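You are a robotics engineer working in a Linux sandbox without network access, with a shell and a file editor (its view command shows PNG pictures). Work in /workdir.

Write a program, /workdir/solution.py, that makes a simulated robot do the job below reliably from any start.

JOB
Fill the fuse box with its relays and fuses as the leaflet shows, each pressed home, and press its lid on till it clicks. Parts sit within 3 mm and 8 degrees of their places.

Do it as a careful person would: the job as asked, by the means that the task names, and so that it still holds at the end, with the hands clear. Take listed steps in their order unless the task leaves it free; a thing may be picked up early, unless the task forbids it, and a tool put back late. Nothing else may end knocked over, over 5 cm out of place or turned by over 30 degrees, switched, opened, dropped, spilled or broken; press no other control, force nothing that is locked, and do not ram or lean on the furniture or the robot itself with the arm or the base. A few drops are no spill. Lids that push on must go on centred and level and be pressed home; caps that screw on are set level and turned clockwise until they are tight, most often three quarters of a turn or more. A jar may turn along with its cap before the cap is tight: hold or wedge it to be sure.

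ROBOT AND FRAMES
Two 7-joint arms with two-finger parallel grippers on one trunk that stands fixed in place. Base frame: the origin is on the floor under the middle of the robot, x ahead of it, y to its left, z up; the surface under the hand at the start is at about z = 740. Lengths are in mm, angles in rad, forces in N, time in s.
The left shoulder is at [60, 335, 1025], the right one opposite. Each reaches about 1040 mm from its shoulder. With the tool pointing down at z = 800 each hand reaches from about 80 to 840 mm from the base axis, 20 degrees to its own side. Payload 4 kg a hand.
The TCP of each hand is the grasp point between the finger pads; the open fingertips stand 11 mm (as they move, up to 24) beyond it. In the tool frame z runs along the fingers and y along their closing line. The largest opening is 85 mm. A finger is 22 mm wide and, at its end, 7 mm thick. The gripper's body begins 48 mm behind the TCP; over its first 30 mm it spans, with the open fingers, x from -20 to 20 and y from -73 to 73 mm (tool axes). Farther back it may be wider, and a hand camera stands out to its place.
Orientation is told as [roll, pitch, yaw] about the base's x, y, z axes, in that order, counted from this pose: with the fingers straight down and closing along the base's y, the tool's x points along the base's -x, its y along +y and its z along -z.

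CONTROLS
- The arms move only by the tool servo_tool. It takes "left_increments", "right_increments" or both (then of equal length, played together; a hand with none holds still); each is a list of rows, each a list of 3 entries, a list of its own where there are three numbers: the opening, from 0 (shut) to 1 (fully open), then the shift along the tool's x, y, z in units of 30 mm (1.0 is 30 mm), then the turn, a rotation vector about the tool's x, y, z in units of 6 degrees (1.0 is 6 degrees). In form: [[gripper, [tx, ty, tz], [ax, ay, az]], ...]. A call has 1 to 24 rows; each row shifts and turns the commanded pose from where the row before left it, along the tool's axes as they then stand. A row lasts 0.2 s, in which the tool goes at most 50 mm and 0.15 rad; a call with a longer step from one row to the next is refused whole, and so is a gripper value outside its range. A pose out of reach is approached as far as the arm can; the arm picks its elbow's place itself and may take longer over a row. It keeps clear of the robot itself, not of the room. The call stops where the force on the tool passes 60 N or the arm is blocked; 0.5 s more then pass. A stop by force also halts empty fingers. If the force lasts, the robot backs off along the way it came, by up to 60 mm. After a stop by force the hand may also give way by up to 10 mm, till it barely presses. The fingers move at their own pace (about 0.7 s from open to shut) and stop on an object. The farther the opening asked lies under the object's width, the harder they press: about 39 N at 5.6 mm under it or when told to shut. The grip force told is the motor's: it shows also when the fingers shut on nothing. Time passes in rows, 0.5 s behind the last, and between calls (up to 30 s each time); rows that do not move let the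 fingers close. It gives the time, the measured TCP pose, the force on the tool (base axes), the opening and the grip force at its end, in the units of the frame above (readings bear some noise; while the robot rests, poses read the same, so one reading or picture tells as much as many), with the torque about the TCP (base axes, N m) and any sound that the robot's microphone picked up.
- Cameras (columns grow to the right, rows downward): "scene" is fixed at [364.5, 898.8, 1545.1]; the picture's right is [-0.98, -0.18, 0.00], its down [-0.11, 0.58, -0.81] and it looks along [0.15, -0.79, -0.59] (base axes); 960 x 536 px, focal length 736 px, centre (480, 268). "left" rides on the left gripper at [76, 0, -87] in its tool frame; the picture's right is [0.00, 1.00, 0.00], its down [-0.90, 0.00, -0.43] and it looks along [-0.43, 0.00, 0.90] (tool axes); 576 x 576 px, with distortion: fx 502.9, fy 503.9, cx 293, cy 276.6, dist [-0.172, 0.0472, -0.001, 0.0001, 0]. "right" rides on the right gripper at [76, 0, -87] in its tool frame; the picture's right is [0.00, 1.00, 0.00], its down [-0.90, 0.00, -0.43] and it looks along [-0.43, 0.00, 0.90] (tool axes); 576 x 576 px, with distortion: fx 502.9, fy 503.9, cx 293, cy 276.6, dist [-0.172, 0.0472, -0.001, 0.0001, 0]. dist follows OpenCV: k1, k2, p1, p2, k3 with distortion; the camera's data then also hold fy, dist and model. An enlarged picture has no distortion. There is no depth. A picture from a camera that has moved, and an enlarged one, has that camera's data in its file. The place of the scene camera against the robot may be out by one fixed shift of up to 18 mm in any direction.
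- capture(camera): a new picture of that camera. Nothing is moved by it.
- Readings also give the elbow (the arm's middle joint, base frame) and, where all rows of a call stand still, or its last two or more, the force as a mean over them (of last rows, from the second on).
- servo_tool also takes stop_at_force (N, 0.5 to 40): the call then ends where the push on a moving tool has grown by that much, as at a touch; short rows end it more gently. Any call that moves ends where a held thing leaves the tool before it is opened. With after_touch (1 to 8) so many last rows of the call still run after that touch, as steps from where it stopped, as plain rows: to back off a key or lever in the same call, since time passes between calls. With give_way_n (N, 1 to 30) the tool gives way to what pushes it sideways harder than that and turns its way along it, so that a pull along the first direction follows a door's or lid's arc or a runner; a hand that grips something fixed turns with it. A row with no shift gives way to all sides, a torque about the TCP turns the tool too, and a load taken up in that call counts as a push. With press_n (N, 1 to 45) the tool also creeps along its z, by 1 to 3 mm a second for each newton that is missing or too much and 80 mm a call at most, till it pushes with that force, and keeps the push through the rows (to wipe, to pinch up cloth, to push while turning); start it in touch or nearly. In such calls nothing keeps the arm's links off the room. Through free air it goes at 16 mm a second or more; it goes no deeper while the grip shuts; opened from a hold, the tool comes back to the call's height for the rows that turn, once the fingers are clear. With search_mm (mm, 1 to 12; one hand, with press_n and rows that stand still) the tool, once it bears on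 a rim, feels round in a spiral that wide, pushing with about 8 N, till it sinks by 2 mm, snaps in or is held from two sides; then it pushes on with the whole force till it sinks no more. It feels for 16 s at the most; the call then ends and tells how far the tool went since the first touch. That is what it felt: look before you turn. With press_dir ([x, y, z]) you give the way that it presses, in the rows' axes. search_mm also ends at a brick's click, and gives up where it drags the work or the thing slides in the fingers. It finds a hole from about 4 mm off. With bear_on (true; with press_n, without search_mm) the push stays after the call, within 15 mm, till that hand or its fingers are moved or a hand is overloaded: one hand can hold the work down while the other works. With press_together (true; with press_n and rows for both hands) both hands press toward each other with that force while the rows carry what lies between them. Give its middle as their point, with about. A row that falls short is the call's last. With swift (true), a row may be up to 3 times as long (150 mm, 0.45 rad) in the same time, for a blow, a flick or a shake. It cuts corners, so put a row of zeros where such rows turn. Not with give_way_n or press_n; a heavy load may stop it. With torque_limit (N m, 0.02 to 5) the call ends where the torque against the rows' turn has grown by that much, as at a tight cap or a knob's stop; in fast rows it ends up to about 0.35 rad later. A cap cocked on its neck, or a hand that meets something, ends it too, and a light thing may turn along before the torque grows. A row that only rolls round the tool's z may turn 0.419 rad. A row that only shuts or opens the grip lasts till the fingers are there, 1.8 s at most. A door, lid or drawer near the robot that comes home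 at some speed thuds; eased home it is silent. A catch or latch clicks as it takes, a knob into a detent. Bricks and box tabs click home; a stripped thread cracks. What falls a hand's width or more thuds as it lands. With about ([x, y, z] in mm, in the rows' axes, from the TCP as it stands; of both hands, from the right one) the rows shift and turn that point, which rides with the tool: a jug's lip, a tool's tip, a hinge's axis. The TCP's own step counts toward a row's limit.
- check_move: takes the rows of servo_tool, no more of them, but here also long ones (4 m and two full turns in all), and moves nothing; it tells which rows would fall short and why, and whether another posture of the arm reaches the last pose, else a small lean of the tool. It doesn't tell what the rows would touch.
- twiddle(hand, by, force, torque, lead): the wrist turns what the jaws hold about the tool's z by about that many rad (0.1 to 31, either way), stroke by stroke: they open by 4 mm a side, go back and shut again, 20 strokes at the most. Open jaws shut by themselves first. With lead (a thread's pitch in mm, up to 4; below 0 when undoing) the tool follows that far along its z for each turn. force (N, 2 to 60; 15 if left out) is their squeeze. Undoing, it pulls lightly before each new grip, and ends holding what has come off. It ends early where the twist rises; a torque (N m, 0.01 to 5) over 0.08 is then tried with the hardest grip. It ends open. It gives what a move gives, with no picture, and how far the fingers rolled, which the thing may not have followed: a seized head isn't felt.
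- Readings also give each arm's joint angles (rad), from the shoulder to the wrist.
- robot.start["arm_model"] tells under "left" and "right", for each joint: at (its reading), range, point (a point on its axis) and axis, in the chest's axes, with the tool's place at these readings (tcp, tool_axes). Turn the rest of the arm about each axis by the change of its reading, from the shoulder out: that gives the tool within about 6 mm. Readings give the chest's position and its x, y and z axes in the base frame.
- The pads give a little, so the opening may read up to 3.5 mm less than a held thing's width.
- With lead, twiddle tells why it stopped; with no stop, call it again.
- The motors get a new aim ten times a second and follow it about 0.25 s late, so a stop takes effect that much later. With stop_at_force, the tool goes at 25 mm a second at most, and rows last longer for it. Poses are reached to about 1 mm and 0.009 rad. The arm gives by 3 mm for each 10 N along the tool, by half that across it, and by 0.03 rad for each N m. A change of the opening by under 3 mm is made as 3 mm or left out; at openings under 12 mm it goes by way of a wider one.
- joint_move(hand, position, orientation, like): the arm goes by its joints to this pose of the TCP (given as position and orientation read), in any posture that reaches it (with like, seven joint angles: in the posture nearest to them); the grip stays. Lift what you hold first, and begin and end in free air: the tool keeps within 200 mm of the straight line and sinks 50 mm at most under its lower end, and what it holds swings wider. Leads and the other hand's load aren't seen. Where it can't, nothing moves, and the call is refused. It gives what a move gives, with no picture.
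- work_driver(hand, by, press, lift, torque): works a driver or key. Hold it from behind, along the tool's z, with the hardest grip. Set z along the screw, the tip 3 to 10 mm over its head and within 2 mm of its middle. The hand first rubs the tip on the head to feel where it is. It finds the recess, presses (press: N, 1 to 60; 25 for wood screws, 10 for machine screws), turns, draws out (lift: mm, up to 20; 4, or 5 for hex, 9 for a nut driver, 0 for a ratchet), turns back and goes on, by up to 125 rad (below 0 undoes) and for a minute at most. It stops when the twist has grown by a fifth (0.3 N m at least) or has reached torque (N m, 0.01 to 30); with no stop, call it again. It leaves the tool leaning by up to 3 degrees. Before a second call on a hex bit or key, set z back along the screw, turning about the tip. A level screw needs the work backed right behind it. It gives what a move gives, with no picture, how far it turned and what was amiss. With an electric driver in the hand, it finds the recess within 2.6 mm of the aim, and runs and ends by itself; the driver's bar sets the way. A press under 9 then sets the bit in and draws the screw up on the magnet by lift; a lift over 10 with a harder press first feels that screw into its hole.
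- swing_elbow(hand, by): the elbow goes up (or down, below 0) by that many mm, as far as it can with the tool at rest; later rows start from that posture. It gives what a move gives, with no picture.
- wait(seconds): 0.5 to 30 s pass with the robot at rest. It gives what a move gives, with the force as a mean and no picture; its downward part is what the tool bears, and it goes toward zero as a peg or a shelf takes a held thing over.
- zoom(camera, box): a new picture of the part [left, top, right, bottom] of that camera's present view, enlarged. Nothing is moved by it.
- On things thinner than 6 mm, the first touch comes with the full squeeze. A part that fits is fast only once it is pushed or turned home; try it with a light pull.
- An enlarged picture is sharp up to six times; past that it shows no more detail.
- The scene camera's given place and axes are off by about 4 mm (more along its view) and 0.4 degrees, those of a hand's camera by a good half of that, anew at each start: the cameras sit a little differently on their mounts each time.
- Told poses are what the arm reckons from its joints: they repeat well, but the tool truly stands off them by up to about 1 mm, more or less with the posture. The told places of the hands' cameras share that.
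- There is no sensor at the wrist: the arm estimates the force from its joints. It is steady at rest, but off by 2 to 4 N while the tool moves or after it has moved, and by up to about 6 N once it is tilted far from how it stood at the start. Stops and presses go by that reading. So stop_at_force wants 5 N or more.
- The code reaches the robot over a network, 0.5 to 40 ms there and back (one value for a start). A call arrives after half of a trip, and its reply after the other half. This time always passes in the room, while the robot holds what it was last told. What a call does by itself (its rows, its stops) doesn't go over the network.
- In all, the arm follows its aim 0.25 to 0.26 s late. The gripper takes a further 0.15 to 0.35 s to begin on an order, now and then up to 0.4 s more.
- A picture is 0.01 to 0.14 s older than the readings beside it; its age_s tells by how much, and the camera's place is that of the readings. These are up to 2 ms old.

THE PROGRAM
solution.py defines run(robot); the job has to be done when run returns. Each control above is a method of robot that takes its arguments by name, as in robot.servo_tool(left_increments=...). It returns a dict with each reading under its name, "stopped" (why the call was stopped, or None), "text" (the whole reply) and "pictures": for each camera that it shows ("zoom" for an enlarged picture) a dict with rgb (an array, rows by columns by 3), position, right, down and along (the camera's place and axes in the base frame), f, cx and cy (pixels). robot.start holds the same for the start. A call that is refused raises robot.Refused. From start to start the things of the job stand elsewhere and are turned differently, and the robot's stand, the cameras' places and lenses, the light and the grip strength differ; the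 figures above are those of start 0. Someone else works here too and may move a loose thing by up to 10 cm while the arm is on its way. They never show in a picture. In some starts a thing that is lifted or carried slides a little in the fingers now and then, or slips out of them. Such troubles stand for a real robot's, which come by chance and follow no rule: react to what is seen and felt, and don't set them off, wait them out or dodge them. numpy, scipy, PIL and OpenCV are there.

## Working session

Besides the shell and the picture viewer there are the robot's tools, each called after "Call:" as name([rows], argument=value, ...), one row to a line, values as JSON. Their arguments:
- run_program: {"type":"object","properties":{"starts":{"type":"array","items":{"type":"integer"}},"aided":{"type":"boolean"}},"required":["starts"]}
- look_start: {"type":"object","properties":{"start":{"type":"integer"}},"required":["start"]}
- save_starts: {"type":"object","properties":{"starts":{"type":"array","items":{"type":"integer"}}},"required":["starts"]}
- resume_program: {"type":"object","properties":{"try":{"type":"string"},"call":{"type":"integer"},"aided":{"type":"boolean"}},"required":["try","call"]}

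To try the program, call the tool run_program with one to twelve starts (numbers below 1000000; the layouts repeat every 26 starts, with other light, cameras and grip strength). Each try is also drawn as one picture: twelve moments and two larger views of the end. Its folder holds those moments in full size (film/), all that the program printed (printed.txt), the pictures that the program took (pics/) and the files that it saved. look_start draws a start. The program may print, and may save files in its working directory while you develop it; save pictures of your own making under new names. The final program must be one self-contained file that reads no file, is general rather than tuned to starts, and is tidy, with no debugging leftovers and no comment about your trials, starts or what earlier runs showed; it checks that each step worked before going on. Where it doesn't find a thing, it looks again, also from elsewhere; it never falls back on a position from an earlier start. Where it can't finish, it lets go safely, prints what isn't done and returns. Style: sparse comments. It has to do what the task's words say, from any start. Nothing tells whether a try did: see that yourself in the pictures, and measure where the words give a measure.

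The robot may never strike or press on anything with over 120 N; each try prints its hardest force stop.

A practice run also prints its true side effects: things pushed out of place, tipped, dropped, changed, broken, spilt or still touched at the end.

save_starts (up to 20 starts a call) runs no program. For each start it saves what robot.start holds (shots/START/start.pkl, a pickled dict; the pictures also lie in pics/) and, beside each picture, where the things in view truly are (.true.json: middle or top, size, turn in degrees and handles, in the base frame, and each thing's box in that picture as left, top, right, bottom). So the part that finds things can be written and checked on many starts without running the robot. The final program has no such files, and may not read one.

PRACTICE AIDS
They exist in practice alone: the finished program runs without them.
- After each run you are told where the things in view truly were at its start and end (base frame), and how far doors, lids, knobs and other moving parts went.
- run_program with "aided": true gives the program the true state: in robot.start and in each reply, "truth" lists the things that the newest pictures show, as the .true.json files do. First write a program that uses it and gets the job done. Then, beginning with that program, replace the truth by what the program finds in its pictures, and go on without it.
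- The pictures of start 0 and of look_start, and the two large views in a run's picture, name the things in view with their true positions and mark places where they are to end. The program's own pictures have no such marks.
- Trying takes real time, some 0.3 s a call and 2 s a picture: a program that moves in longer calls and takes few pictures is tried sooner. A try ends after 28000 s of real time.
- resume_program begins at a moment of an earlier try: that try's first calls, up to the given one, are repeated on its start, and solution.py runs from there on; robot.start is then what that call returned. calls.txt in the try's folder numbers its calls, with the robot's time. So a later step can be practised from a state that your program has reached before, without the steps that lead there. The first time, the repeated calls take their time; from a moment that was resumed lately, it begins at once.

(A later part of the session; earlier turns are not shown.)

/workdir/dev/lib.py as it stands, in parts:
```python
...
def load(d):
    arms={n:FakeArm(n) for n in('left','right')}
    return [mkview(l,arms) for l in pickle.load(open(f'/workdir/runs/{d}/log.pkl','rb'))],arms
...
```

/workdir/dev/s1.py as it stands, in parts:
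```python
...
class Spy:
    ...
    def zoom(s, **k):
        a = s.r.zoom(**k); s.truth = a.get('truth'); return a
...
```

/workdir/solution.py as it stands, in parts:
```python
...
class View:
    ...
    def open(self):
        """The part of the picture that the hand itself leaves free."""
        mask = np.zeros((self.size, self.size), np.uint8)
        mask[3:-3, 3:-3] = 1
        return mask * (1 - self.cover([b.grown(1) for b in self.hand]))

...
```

Call:
run_program(starts=[220,221,222,223,224,225,226,227,228,229,230,231])

```text
start 220: the program ran to its end; ended at 2080 s after 963 calls; force stops 0; side effects: none; picture: runs/058_start220/film.png
truly, at the start (base frame, mm): black cube relay middle [663.0, 78.0, 772.0], turned -90.0 degrees; green cube relay middle [745.0, 109.0, 754.0], turned -156.0 degrees; black cube relay middle [728.0, 44.0, 759.0], turned 0.0 degrees; grey cube relay middle [717.0, 242.0, 754.0], turned 51.0 degrees; blue slim relay middle [714.0, -254.0, 756.0], turned 18.0 degrees; brown slim relay middle [718.0, -56.0, 756.0], turned 20.0 degrees; large orange fuse middle [460.0, 213.0, 744.0], turned 2.0 degrees; large red fuse middle [604.0, 184.0, 765.0], turned -90.0 degrees; large green fuse middle [437.0, 74.0, 744.0], turned 84.0 degrees; small red fuse middle [553.0, -8.0, 751.0], turned 23.0 degrees; small blue fuse middle [509.0, 95.0, 751.0], turned 111.0 degrees; small yellow fuse middle [486.0, 54.0, 746.0], turned 137.0 degrees; small white fuse middle [448.0, 162.0, 743.0], turned -1.0 degrees; small red fuse middle [499.0, 166.0, 751.0], turned 155.0 degrees; small purple fuse middle [625.0, 235.0, 743.0], turned -40.0 degrees; small blue fuse middle [537.0, 231.0, 743.0], turned 0.0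 degrees
truly, at the end (base frame, mm): green cube relay middle [642.0, -118.0, 791.0], turned -90.0 degrees; grey cube relay middle [643.0, -206.0, 791.0], turned -90.0 degrees; large orange fuse middle [599.0, -99.0, 784.0], turned -90.0 degrees; large red fuse middle [599.0, -140.0, 784.0], turned 90.0 degrees; small white fuse middle [561.0, -140.0, 784.0], turned 90.0 degrees; small red fuse middle [561.0, -165.0, 784.0], turned 90.0 degrees; small purple fuse middle [561.0, -190.0, 784.0], turned 90.0 degrees; small blue fuse middle [561.0, -90.0, 784.0], turned -90.0 degrees; fuse box lid middle [599.0, -140.0, 802.0], turned -90.0 degrees; return label middle [600.0, 610.0, 815.0], turned -90.0 degrees; label feeder middle [626.0, 610.0, 777.0], turned -90.0 degrees; open fuse box middle [605.0, -140.0, 766.0], turned -90.0 degrees; blue kit board middle [605.0, -140.0, 752.0], turned -90.0 degrees; red tape gun middle [539.0, 760.0, 769.0], turned 0.0 degrees

start 221: the program ran to its end; ended at 1551 s after 767 calls; force stops 0; side effects: none; picture: runs/058_start221/film.png
truly, at the start (base frame, mm): black cube relay middle [761.0, -16.0, 762.0], turned 15.0 degrees; green cube relay middle [775.0, 216.0, 759.0], turned 28.0 degrees; black cube relay middle [713.0, 28.0, 772.0], turned -90.0 degrees; grey cube relay middle [713.0, 128.0, 772.0], turned -90.0 degrees; blue slim relay middle [805.0, -95.0, 748.0], turned 17.0 degrees; brown slim relay middle [769.0, 29.0, 754.0], turned 0.0 degrees; large orange fuse middle [560.0, -5.0, 752.0], turned 140.0 degrees; large red fuse middle [552.0, 197.0, 752.0], turned -42.0 degrees; large green fuse middle [390.0, 94.0, 744.0], turned -6.0 degrees; small red fuse middle [504.0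, 201.0, 743.0], turned -108.0 degrees; small blue fuse middle [511.0, 93.0, 743.0], turned 41.0 degrees; small yellow fuse middle [518.0, -11.0, 743.0], turned -74.0 degrees; small white fuse middle [520.0, 39.0, 743.0], turned 5.0 degrees; small red fuse middle [529.0, -48.0, 743.0], turned -115.0 degrees; small purple fuse middle [650.0, 26.0, 768.0], turned -138.0 degrees; small blue fuse middle [557.0, 115.0, 751.0], turned -140.0 degrees
truly, at the end (base frame, mm): green cube relay middle [693.0, -117.0, 791.0], turned -90.0 degrees; grey cube relay middle [693.0, -206.0, 791.0], turned -91.0 degrees; blue slim relay middle [650.0, -63.0, 791.0], turned -90.0 degrees; brown slim relay middle [650.0, -215.0, 791.0], turned -90.0 degrees; large orange fuse middle [650.0, -99.0, 784.0], turned -90.0 degrees; large red fuse middle [650.0, -139.0, 784.0], turned 90.0 degrees; large green fuse middle [650.0, -179.0, 784.0], turned 90.0 degrees; small red fuse middle [611.0, -64.0, 784.0], turned 90.0 degrees; small blue fuse middle [611.0, -89.0, 784.0], turned 90.0 degrees; small yellow fuse middle [610.0, -114.0, 784.0], turned 90.0 degrees; small white fuse middle [611.0, -139.0, 784.0], turned 90.0 degrees; small red fuse middle [611.0, -164.0, 784.0], turned 90.0 degrees; small purple fuse middle [610.0, -189.0, 784.0], turned 90.0 degrees; small blue fuse middle [611.0, -214.0, 784.0], turned 90.0 degrees; fuse box lid middle [650.0, -139.0, 802.0], turned -90.0 degrees; label feeder middle [676.0, 610.0, 777.0], turned -90.0 degrees

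start 222: the program ran to its end; ended at 1993 s after 970 calls; force stops 0; side effects: none; picture: runs/058_start222/film.png
truly, at the start (base frame, mm): black cube relay middle [663.0, -22.0, 772.0], turned -90.0 degrees; green cube relay middle [725.0, 59.0, 759.0], turned 0.0 degrees; black cube relay middle [742.0, -116.0, 754.0], turned -106.0 degrees; grey cube relay middle [663.0, 28.0, 772.0], turned -90.0 degrees; blue slim relay middle [727.0, -349.0, 751.0], turned -20.0 degrees; brown slim relay middle [710.0, -230.0, 756.0], turned 4.0 degrees; large orange fuse middle [511.0, -108.0, 752.0], turned -157.0 degrees; large red fuse middle [630.0, 131.0, 748.0], turned 31.0 degrees; large green fuse middle [434.0, -99.0, 744.0], turned -84.0 degrees; small red fuse middle [590.0, -114.0, 751.0], turned -53.0 degrees; small blue fuse middle [500.0, -174.0, 751.0], turned 177.0 degrees; small yellow fuse middle [588.0, 121.0, 746.0], turned 108.0 degrees; small white fuse middle [501.0, -74.0, 751.0], turned -155.0 degrees; small red fuse middle [492.0, 24.0, 749.0], turned -180.0 degrees; small purple fuse middle [473.0, -6.0, 743.0], turned 55.0 degrees; small blue fuse middle [458.0, 121.0, 743.0], turned -37.0 degrees
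truly, at the end (base frame, mm): black cube relay middle [643.0, -262.0, 791.0], turned -90.0 degrees; green cube relay middle [643.0, -218.0, 791.0], turned -90.0 degrees; grey cube relay middle [643.0, -305.0, 791.0], turned -90.0 degrees; brown slim relay middle [600.0, -316.0, 791.0], turned -90.0 degrees; large orange fuse middle [600.0, -199.0, 784.0], turned 90.0 degrees; large red fuse middle [600.0, -239.0, 784.0], turned 90.0 degrees; large green fuse middle [600.0, -279.0, 784.0], turned 90.0 degrees; small red fuse middle [561.0, -165.0, 784.0], turned -90.0 degrees; small blue fuse middle [561.0, -315.0, 784.0], turned -90.0 degrees; small yellow fuse middle [561.0, -215.0, 784.0], turned -90.0 degrees; small white fuse middle [561.0, -240.0, 784.0], turned 90.0 degrees; small red fuse middle [561.0, -265.0, 784.0], turned 90.0 degrees; small purple fuse middle [561.0, -290.0, 784.0], turned 90.0 degrees; small blue fuse middle [561.0, -190.0, 784.0], turned 90.0 degrees; fuse box lid middle [600.0, -240.0, 802.0], turned -90.0 degrees; open fuse box middle [606.0, -240.0, 766.0], turned -90.0 degrees

start 223: the program ran to its end; ended at 2073 s after 989 calls; force stops 0; side effects: none; picture: runs/058_start223/film.png
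truly, at the start (base frame, mm): black cube relay middle [663.0, 128.0, 772.0], turned -90.0 degrees; green cube relay middle [681.0, 279.0, 758.0], turned 79.0 degrees; black cube relay middle [752.0, -36.0, 754.0], turned 115.0 degrees; grey cube relay middle [729.0, 211.0, 759.0], turned -15.0 degrees; blue slim relay middle [751.0, 132.0, 748.0], turned 31.0 degrees; brown slim relay middle [728.0, -107.0, 748.0], turned 74.0 degrees; large orange fuse middle [490.0, 191.0, 747.0], turned -90.0 degrees; large red fuse middle [505.0, 148.0, 752.0], turned 160.0 degrees; large green fuse middle [523.0, 36.0, 752.0], turned 11.0 degrees; small red fuse middle [562.0, 271.0, 747.0], turned 90.0 degrees; small blue fuse middle [448.0, 102.0, 743.0], turned -121.0 degrees; small yellow fuse middle [453.0, 160.0, 743.0], turned -36.0 degrees; small white fuse middle [477.0, -19.0, 743.0], turned 172.0 degrees; small red fuse middle [477.0, 45.0, 743.0], turned 173.0 degrees; small purple fuse middle [491.0, 248.0, 749.0], turned 180.0 degrees; small blue fuse middle [604.0, 277.0, 743.0], turned -147.0 degrees
truly, at the end (base frame, mm): black cube relay middle [642.0, -24.0, 791.0], turned -90.0 degrees; green cube relay middle [642.0, -68.0, 791.0], turned -90.0 degrees; black cube relay middle [642.0, -112.0, 791.0], turned -91.0 degrees; grey cube relay middle [642.0, -156.0, 792.0], turned -90.0 degrees; blue slim relay middle [599.0, -14.0, 791.0], turned -90.0 degrees; large orange fuse middle [599.0, -49.0, 784.0], turned -90.0 degrees; large red fuse middle [599.0, -89.0, 784.0], turned -90.0 degrees; large green fuse middle [599.0, -129.0, 784.0], turned 90.0 degrees; small red fuse middle [560.0, -115.0, 784.0], turned 90.0 degrees; small blue fuse middle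 [560.0, -165.0, 784.0], turned 90.0 degrees; small yellow fuse middle [560.0, -65.0, 784.0], turned 90.0 degrees; small red fuse middle [560.0, -15.0, 784.0], turned 90.0 degrees; small purple fuse middle [560.0, -140.0, 784.0], turned 90.0 degrees; small blue fuse middle [560.0, -40.0, 784.0], turned 90.0 degrees; fuse box lid middle [599.0, -90.0, 802.0], turned -90.0 degrees; return label middle [600.0, 660.0, 815.0], turned -90.0 degrees

start 224: the program ran to its end; ended at 2184 s after 1007 calls; force stops 0; side effects: none; picture: runs/058_start224/film.png
truly, at the start (base frame, mm): black cube relay middle [791.0, -26.0, 754.0], turned 57.0 degrees; green cube relay middle [713.0, 128.0, 772.0], turned -90.0 degrees; black cube relay middle [794.0, 30.0, 754.0], turned 10.0 degrees; grey cube relay middle [763.0, 110.0, 762.0], turned -20.0 degrees; blue slim relay middle [655.0, -24.0, 772.0], turned -90.0 degrees; brown slim relay middle [795.0, -122.0, 748.0], turned -146.0 degrees; large orange fuse middle [476.0, -152.0, 744.0], turned 125.0 degrees; large red fuse middle [553.0, 47.0, 752.0], turned 31.0 degrees; large green fuse middle [490.0, -67.0, 744.0], turned 57.0 degrees; small red fuse middle [555.0, -27.0, 751.0], turned -108.0 degrees; small blue fuse middle [647.0, -68.0, 751.0], turned 142.0 degrees; small yellow fuse middle [589.0, 179.0, 743.0], turned 54.0 degrees; small white fuse middle [547.0, 177.0, 743.0], turned -115.0 degrees; small red fuse middle [535.0, 16.0, 743.0], turned -69.0 degrees; small purple fuse middle [501.0, 66.0, 743.0], turned -93.0 degrees; small blue fuse middle [652.0, 184.0, 743.0], turned -143.0 degrees
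truly, at the end (base frame, mm): black cube relay middle [692.0, -212.0, 791.0], turned -90.0 degrees; green cube relay middle [692.0, -168.0, 791.0], turned -89.0 degrees; black cube relay middle [692.0, -124.0, 791.0], turned -90.0 degrees; grey cube relay middle [692.0, -256.0, 791.0], turned -88.0 degrees; large red fuse middle [649.0, -190.0, 784.0], turned -90.0 degrees; large green fuse middle [649.0, -230.0, 784.0], turned 90.0 degrees; small red fuse middle [610.0, -215.0, 784.0], turned -90.0 degrees; small blue fuse middle [610.0, -265.0, 784.0], turned 90.0 degrees; small yellow fuse middle [610.0, -165.0, 784.0], turned 90.0 degrees; small white fuse middle [610.0, -190.0, 784.0], turned -90.0 degrees; small red fuse middle [610.0, -115.0, 784.0], turned -90.0 degrees; small purple fuse middle [611.0, -240.0, 784.0], turned 90.0 degrees; small blue fuse middle [611.0, -140.0, 784.0], turned -90.0 degrees; fuse box lid middle [649.0, -190.0, 802.0], turned -90.0 degrees; return label middle [650.0, 560.0, 815.0], turned -90.0 degrees; label feeder middle [676.0, 560.0, 777.0], turned -90.0 degrees

start 225: the program ran to its end; ended at 1651 s after 771 calls; force stops 0; side effects: none; picture: runs/058_start225/film.png
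truly, at the start (base frame, mm): black cube relay middle [663.0, 78.0, 772.0], turned -90.0 degrees; green cube relay middle [711.0, 190.0, 762.0], turned 26.0 degrees; black cube relay middle [716.0, 40.0, 762.0], turned -12.0 degrees; grey cube relay middle [703.0, 121.0, 762.0], turned -7.0 degrees; blue slim relay middle [722.0, -73.0, 754.0], turned 0.0 degrees; brown slim relay middle [731.0, 81.0, 748.0], turned 105.0 degrees; large orange fuse middle [495.0, 152.0, 752.0], turned 125.0 degrees; large red fuse middle [477.0, -34.0, 748.0], turned 142.0 degrees; large green fuse middle [498.0, 60.0, 752.0], turned 135.0 degrees; small red fuse middle [502.0, 94.0, 751.0], turned -126.0 degrees; small blue fuse middle [649.0, 239.0, 743.0], turned 144.0 degrees; small yellow fuse middle [576.0, -10.0, 751.0], turned 164.0 degrees; small white fuse middle [521.0, -8.0, 751.0], turned -168.0 degrees; small red fuse middle [513.0, -95.0, 751.0], turned 10.0 degrees; small purple fuse middle [513.0, 235.0, 743.0], turned -95.0 degrees; small blue fuse middle [470.0, 224.0, 743.0], turned 12.0 degrees
truly, at the end (base frame, mm): black cube relay middle [642.0, -74.0, 791.0], turned -90.0 degrees; green cube relay middle [642.0, -118.0, 792.0], turned -89.0 degrees; black cube relay middle [642.0, -163.0, 791.0], turned -90.0 degrees; grey cube relay middle [642.0, -206.0, 791.0], turned -90.0 degrees; large orange fuse middle [599.0, -100.0, 784.0], turned -90.0 degrees; large green fuse middle [599.0, -180.0, 784.0], turned 90.0 degrees; small red fuse middle [560.0, -165.0, 784.0], turned 90.0 degrees; small blue fuse middle [560.0, -90.0, 784.0], turned 90.0 degrees; small purple fuse middle [561.0, -190.0, 784.0], turned -90.0 degrees; small blue fuse middle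 [560.0, -215.0, 784.0], turned 90.0 degrees; fuse box lid middle [599.0, -140.0, 802.0], turned -90.0 degrees; return label middle [600.0, 610.0, 815.0], turned -90.0 degrees; label feeder middle [626.0, 610.0, 777.0], turned -90.0 degrees; open fuse box middle [605.0, -140.0, 766.0], turned -90.0 degrees; red tape gun middle [539.0, 760.0, 769.0], turned 0.0 degrees; blue kit board middle [605.0, -140.0, 752.0], turned -90.0 degrees

start 226: the program ran to its end; ended at 2018 s after 947 calls; force stops 0; side effects: none; picture: runs/058_start226/film.png
truly, at the start (base frame, mm): black cube relay middle [807.0, 12.0, 754.0], turned -25.0 degrees; green cube relay middle [776.0, 80.0, 758.0], turned 0.0 degrees; black cube relay middle [791.0, -292.0, 754.0], turned 3.0 degrees; grey cube relay middle [713.0, 78.0, 772.0], turned -90.0 degrees; blue slim relay middle [761.0, 24.0, 756.0], turned 1.0 degrees; brown slim relay middle [758.0, -127.0, 756.0], turned -4.0 degrees; large orange fuse middle [554.0, 110.0, 752.0], turned 30.0 degrees; large red fuse middle [436.0, -68.0, 744.0], turned 136.0 degrees; large green fuse middle [484.0, 90.0, 744.0], turned 111.0 degrees; small red fuse middle [695.0, 180.0, 743.0], turned 142.0 degrees; small blue fuse middle [609.0, 185.0, 743.0], turned 109.0 degrees; small yellow fuse middle [521.0, 183.0, 743.0], turned -130.0 degrees; small white fuse middle [534.0, 157.0, 743.0], turned 94.0 degrees; small red fuse middle [554.0, 37.0, 751.0], turned -105.0 degrees; small purple fuse middle [521.0, -20.0, 743.0], turned -77.0 degrees; small blue fuse middle [567.0, 179.0, 743.0], turned -148.0 degrees
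truly, at the end (base frame, mm): green cube relay middle [693.0, -167.0, 791.0], turned -89.0 degrees; grey cube relay middle [693.0, -255.0, 791.0], turned -90.0 degrees; large orange fuse middle [650.0, -149.0, 784.0], turned 90.0 degrees; large green fuse middle [650.0, -229.0, 784.0], turned 90.0 degrees; small red fuse middle [611.0, -114.0, 784.0], turned -90.0 degrees; small blue fuse middle [611.0, -139.0, 784.0], turned 90.0 degrees; small yellow fuse middle [610.0, -164.0, 784.0], turned 90.0 degrees; small white fuse middle [611.0, -189.0, 784.0], turned -90.0 degrees; small red fuse middle [611.0, -214.0, 784.0], turned 90.0 degrees; small purple fuse middle [611.0, -239.0, 784.0], turned -90.0 degrees; small blue fuse middle [610.0, -264.0, 784.0], turned -90.0 degrees; fuse box lid middle [650.0, -189.0, 802.0], turned -90.0 degrees; return label middle [650.0, 560.0, 815.0], turned -90.0 degrees; label feeder middle [676.0, 560.0, 777.0], turned -90.0 degrees; open fuse box middle [656.0, -189.0, 766.0], turned -90.0 degrees; red tape gun middle [589.0, 710.0, 769.0], turned 0.0 degrees

start 227: the program ran to its end; ended at 1798 s after 864 calls; force stops 0; side effects: none; picture: runs/058_start227/film.png
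truly, at the start (base frame, mm): black cube relay middle [735.0, 23.0, 758.0], turned -5.0 degrees; green cube relay middle [705.0, 180.0, 762.0], turned 4.0 degrees; black cube relay middle [649.0, -282.0, 762.0], turned 18.0 degrees; grey cube relay middle [663.0, 128.0, 772.0], turned -90.0 degrees; blue slim relay middle [707.0, 77.0, 756.0], turned -88.0 degrees; brown slim relay middle [742.0, -48.0, 748.0], turned -179.0 degrees; large orange fuse middle [394.0, 84.0, 744.0], turned 51.0 degrees; large red fuse middle [373.0, 201.0, 744.0], turned 178.0 degrees; large green fuse middle [481.0, 60.0, 748.0], turned -37.0 degrees; small red fuse middle [494.0, -13.0, 751.0], turned -174.0 degrees; small blue fuse middle [604.0, 107.0, 757.0], turned 0.0 degrees; small yellow fuse middle [481.0, -81.0, 749.0], turned -39.0 degrees; small white fuse middle [397.0, 232.0, 743.0], turned -109.0 degrees; small red fuse middle [547.0, 20.0, 765.0], turned -90.0 degrees; small purple fuse middle [539.0, 243.0, 743.0], turned -87.0 degrees; small blue fuse middle [491.0, 160.0, 748.0], turned 180.0 degrees
truly, at the end (base frame, mm): green cube relay middle [643.0, -118.0, 791.0], turned -91.0 degrees; grey cube relay middle [643.0, -206.0, 791.0], turned -90.0 degrees; blue slim relay middle [600.0, -64.0, 791.0], turned -90.0 degrees; large red fuse middle [600.0, -139.0, 784.0], turned 90.0 degrees; small blue fuse middle [561.0, -215.0, 784.0], turned -90.0 degrees; small white fuse middle [561.0, -140.0, 784.0], turned 90.0 degrees; small purple fuse middle [560.0, -190.0, 784.0], turned -90.0 degrees; small blue fuse middle [561.0, -90.0, 784.0], turned -90.0 degrees; fuse box lid middle [600.0, -140.0, 802.0], turned -90.0 degrees; return label middle [600.0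, 610.0, 815.0], turned -90.0 degrees; label feeder middle [626.0, 610.0, 777.0], turned -90.0 degrees; open fuse box middle [606.0, -140.0, 766.0], turned -90.0 degrees; blue kit board middle [605.0, -140.0, 752.0], turned -90.0 degrees

start 228: the program ran to its end; ended at 1697 s after 809 calls; force stops 0; side effects: none; picture: runs/058_start228/film.png
truly, at the start (base frame, mm): black cube relay middle [745.0, -281.0, 754.0], turned -9.0 degrees; green cube relay middle [663.0, 128.0, 772.0], turned -90.0 degrees; black cube relay middle [754.0, -44.0, 754.0], turned 141.0 degrees; grey cube relay middle [733.0, 106.0, 758.0], turned 0.0 degrees; blue slim relay middle [605.0, -24.0, 772.0], turned -90.0 degrees; brown slim relay middle [751.0, -130.0, 748.0], turned 9.0 degrees; large orange fuse middle [350.0, 49.0, 744.0], turned 43.0 degrees; large red fuse middle [496.0, -128.0, 752.0], turned 14.0 degrees; large green fuse middle [513.0, -62.0, 752.0], turned -17.0 degrees; small red fuse middle [512.0, 30.0, 751.0], turned 82.0 degrees; small blue fuse middle [495.0, 0.0, 751.0], turned 162.0 degrees; small yellow fuse middle [500.0, 61.0, 751.0], turned 139.0 degrees; small white fuse middle [470.0, 11.0, 743.0], turned 16.0 degrees; small red fuse middle [468.0, -50.0, 743.0], turned -154.0 degrees; small purple fuse middle [459.0, -119.0, 743.0], turned -85.0 degrees; small blue fuse middle [614.0, 178.0, 743.0], turned 5.0 degrees
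truly, at the end (base frame, mm): green cube relay middle [643.0, -167.0, 791.0], turned -90.0 degrees; grey cube relay middle [643.0, -255.0, 791.0], turned -91.0 degrees; blue slim relay middle [600.0, -113.0, 791.0], turned -90.0 degrees; brown slim relay middle [600.0, -265.0, 791.0], turned -90.0 degrees; large green fuse middle [600.0, -229.0, 784.0], turned 90.0 degrees; small red fuse middle [561.0, -214.0, 784.0], turned -90.0 degrees; small blue fuse middle [561.0, -264.0, 784.0], turned 90.0 degrees; small yellow fuse middle [561.0, -164.0, 784.0], turned 90.0 degrees; small white fuse middle [561.0, -189.0, 784.0], turned -90.0 degrees; small red fuse middle [560.0, -114.0, 784.0], turned 90.0 degrees; small blue fuse middle [561.0, -139.0, 784.0], turned -90.0 degrees; fuse box lid middle [600.0, -189.0, 802.0], turned -90.0 degrees; open fuse box middle [606.0, -189.0, 766.0], turned -90.0 degrees; blue kit board middle [605.0, -190.0, 752.0], turned -90.0 degrees

start 229: the program ran to its end; ended at 1661 s after 783 calls; force stops 0; side effects: none; picture: runs/058_start229/film.png
truly, at the start (base frame, mm): black cube relay middle [804.0, -20.0, 754.0], turned 114.0 degrees; green cube relay middle [713.0, 228.0, 772.0], turned -90.0 degrees; black cube relay middle [792.0, 32.0, 754.0], turned -141.0 degrees; grey cube relay middle [768.0, 150.0, 762.0], turned 16.0 degrees; blue slim relay middle [652.0, 32.0, 756.0], turned -64.0 degrees; brown slim relay middle [778.0, -121.0, 751.0], turned 0.0 degrees; large orange fuse middle [552.0, 210.0, 752.0], turned 90.0 degrees; large red fuse middle [648.0, 278.0, 748.0], turned 131.0 degrees; large green fuse middle [550.0, 272.0, 750.0], turned 85.0 degrees; small red fuse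 middle [553.0, 154.0, 751.0], turned 75.0 degrees; small blue fuse middle [516.0, 40.0, 743.0], turned -59.0 degrees; small yellow fuse middle [509.0, 281.0, 743.0], turned -107.0 degrees; small white fuse middle [531.0, 114.0, 743.0], turned -102.0 degrees; small red fuse middle [534.0, -5.0, 745.0], turned 138.0 degrees; small purple fuse middle [605.0, 287.0, 743.0], turned 40.0 degrees; small blue fuse middle [555.0, 65.0, 751.0], turned 36.0 degrees
truly, at the end (base frame, mm): green cube relay middle [693.0, -68.0, 791.0], turned -89.0 degrees; grey cube relay middle [693.0, -156.0, 791.0], turned -91.0 degrees; blue slim relay middle [649.0, -14.0, 791.0], turned -90.0 degrees; large orange fuse middle [649.0, -49.0, 784.0], turned -90.0 degrees; large red fuse middle [650.0, -89.0, 784.0], turned -90.0 degrees; large green fuse middle [650.0, -129.0, 784.0], turned 90.0 degrees; small red fuse middle [611.0, -115.0, 784.0], turned -90.0 degrees; small blue fuse middle [611.0, -40.0, 784.0], turned -90.0 degrees; small yellow fuse middle [611.0, -65.0, 784.0], turned 90.0 degrees; small white fuse middle [610.0, -90.0, 784.0], turned 90.0 degrees; small purple fuse middle [610.0, -140.0, 784.0], turned 90.0 degrees; small blue fuse middle [611.0, -165.0, 784.0], turned -90.0 degrees; fuse box lid middle [650.0, -90.0, 802.0], turned -90.0 degrees; label feeder middle [676.0, 660.0, 777.0], turned -90.0 degrees; open fuse box middle [656.0, -90.0, 766.0], turned -90.0 degrees

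start 230: the program ran to its end; ended at 1706 s after 837 calls; force stops 0; side effects: none; picture: runs/058_start230/film.png
truly, at the start (base frame, mm): black cube relay middle [811.0, 34.0, 754.0], turned -10.0 degrees; green cube relay middle [734.0, 239.0, 754.0], turned 58.0 degrees; black cube relay middle [713.0, 28.0, 772.0], turned -90.0 degrees; grey cube relay middle [766.0, 181.0, 762.0], turned -7.0 degrees; blue slim relay middle [767.0, -78.0, 756.0], turned -2.0 degrees; brown slim relay middle [759.0, 72.0, 756.0], turned -17.0 degrees; large orange fuse middle [552.0, 49.0, 752.0], turned 15.0 degrees; large red fuse middle [587.0, -18.0, 752.0], turned -97.0 degrees; large green fuse middle [501.0, -33.0, 744.0], turned 8.0 degrees; small red fuse middle [650.0, 236.0, 743.0], turned 68.0 degrees; small blue fuse middle [525.0, 201.0, 743.0], turned -135.0 degrees; small yellow fuse middle [541.0, 120.0, 749.0], turned -180.0 degrees; small white fuse middle [528.0, 235.0, 743.0], turned -167.0 degrees; small red fuse middle [513.0, 165.0, 743.0], turned -40.0 degrees; small purple fuse middle [622.0, -16.0, 751.0], turned -177.0 degrees; small blue fuse middle [690.0, 222.0, 747.0], turned 74.0 degrees
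truly, at the end (base frame, mm): green cube relay middle [693.0, -117.0, 791.0], turned -90.0 degrees; grey cube relay middle [693.0, -205.0, 791.0], turned -91.0 degrees; blue slim relay middle [650.0, -63.0, 791.0], turned -90.0 degrees; brown slim relay middle [650.0, -215.0, 791.0], turned -90.0 degrees; large orange fuse middle [650.0, -99.0, 784.0], turned 90.0 degrees; large red fuse middle [650.0, -139.0, 784.0], turned 90.0 degrees; small red fuse middle [610.0, -64.0, 784.0], turned 90.0 degrees; small blue fuse middle [611.0, -89.0, 784.0], turned -90.0 degrees; small yellow fuse middle [611.0, -114.0, 784.0], turned -90.0 degrees; small white fuse middle [611.0, -139.0, 784.0], turned 90.0 degrees; small red fuse middle [610.0, -164.0, 784.0], turned -90.0 degrees; small purple fuse middle [611.0, -189.0, 784.0], turned 90.0 degrees; small blue fuse middle [611.0, -214.0, 784.0], turned 90.0 degrees; fuse box lid middle [650.0, -139.0, 802.0], turned -90.0 degrees; return label middle [650.0, 610.0, 815.0], turned -90.0 degrees; label feeder middle [676.0, 610.0, 777.0], turned -90.0 degrees

start 231: the program ran to its end; ended at 1816 s after 853 calls; force stops 0; side effects: none; picture: runs/058_start231/film.png
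truly, at the start (base frame, mm): black cube relay middle [749.0, -121.0, 754.0], turned 138.0 degrees; green cube relay middle [730.0, 69.0, 758.0], turned 8.0 degrees; black cube relay middle [736.0, 4.0, 756.0], turned 28.0 degrees; grey cube relay middle [735.0, 155.0, 754.0], turned -77.0 degrees; blue slim relay middle [667.0, -60.0, 756.0], turned 31.0 degrees; brown slim relay middle [725.0, -282.0, 752.0], turned 0.0 degrees; large orange fuse middle [499.0, -98.0, 752.0], turned 43.0 degrees; large red fuse middle [614.0, 186.0, 746.0], turned -23.0 degrees; large green fuse middle [476.0, 134.0, 748.0], turned 33.0 degrees; small red fuse middle [465.0, -53.0, 743.0], turned 73.0 degrees; small blue fuse middle [481.0, 63.0, 743.0], turned 54.0 degrees; small yellow fuse middle [473.0, 33.0, 743.0], turned -160.0 degrees; small white fuse middle [458.0, 173.0, 743.0], turned 146.0 degrees; small red fuse middle [507.0, 179.0, 743.0], turned 105.0 degrees; small purple fuse middle [451.0, -148.0, 743.0], turned 171.0 degrees; small blue fuse middle [507.0, 22.0, 751.0], turned 6.0 degrees
truly, at the end (base frame, mm): green cube relay middle [643.0, -167.0, 791.0], turned -90.0 degrees; grey cube relay middle [643.0, -255.0, 791.0], turned -91.0 degrees; blue slim relay middle [600.0, -113.0, 791.0], turned -90.0 degrees; large red fuse middle [600.0, -189.0, 784.0], turned 90.0 degrees; large green fuse middle [600.0, -229.0, 784.0], turned -90.0 degrees; small blue fuse middle [561.0, -139.0, 784.0], turned 90.0 degrees; small yellow fuse middle [561.0, -164.0, 784.0], turned 90.0 degrees; small white fuse middle [561.0, -189.0, 784.0], turned 90.0 degrees; small red fuse middle [561.0, -214.0, 784.0], turned 90.0 degrees; small blue fuse middle [560.0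, -264.0, 784.0], turned 90.0 degrees; fuse box lid middle [600.0, -189.0, 802.0], turned -90.0 degrees; return label middle [600.0, 560.0, 815.0], turned -90.0 degrees; label feeder middle [626.0, 560.0, 777.0], turned -90.0 degrees; open fuse box middle [606.0, -189.0, 766.0], turned -90.0 degrees; red tape gun middle [538.0, 711.0, 769.0], turned 0.0 degrees; blue kit board middle [605.0, -190.0, 752.0], turned -90.0 degrees
```

```bash
cd /workdir; wc -c runs/058_start*/printed.txt | tail -13; ls runs/058_start220/film; python - <<'E'
import cv2, numpy as np, glob, os, json
ims=[]
for d in sorted(glob.glob('runs/058_start*')):
    fs=sorted(glob.glob(d+'/pics/*zoom.png'),key=lambda f:int(os.path.basename(f).split('_')[0]))
    # last full-frame picture before the three lid pictures = box picture with the last fuse over its socket
    full=[f for f in fs[:-3] if json.load(open(f[:-3]+'json')).get('f',0)<700*cv2.imread(f).shape[0]/576]
    im=cv2.resize(cv2.imread(full[-1]),(400,400),interpolation=cv2.INTER_AREA); cv2.putText(im,d[-3:],(3,20),0,.7,(0,255,255),2); ims.append(im)
cv2.imwrite('/tmp/m.png',np.vstack([np.hstack(ims[i:i+4]) for i in range(0,12,4)]))
ims=[]
for d in sorted(glob.glob('runs/058_start*')):
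    im=cv2.imread(d+'/film.png')[620:980,0:640]; im=cv2.resize(im,(533,300),interpolation=cv2.INTER_AREA); cv2.putText(im,d[-3:],(3,20),0,.7,(0,255,255),2); ims.append(im)
cv2.imwrite('/tmp/m2.png',np.vstack([np.hstack(ims[i:i+3]) for i in range(0,12,3)]))
E
cmp solution.py /tmp/final_v2.py && cmp solution.py runs/058_start231/solution.py && echo same; grep -n "DEBUG\|SHOW\|open(\|pickle\|truth" solution.py | head
```

```text
0 runs/058_start220/printed.txt
0 runs/058_start221/printed.txt
0 runs/058_start222/printed.txt
0 runs/058_start223/printed.txt
0 runs/058_start224/printed.txt
0 runs/058_start225/printed.txt
0 runs/058_start226/printed.txt
0 runs/058_start227/printed.txt
0 runs/058_start228/printed.txt
0 runs/058_start229/printed.txt
0 runs/058_start230/printed.txt
0 runs/058_start231/printed.txt
0 total
00_0s.png
01_54s.png
02_129s.png
03_204s.png
04_320s.png
05_499s.png
06_694s.png
07_908s.png
08_1122s.png
09_1381s.png
10_1702s.png
11_2080s.png
same
431:    def open(self):
```

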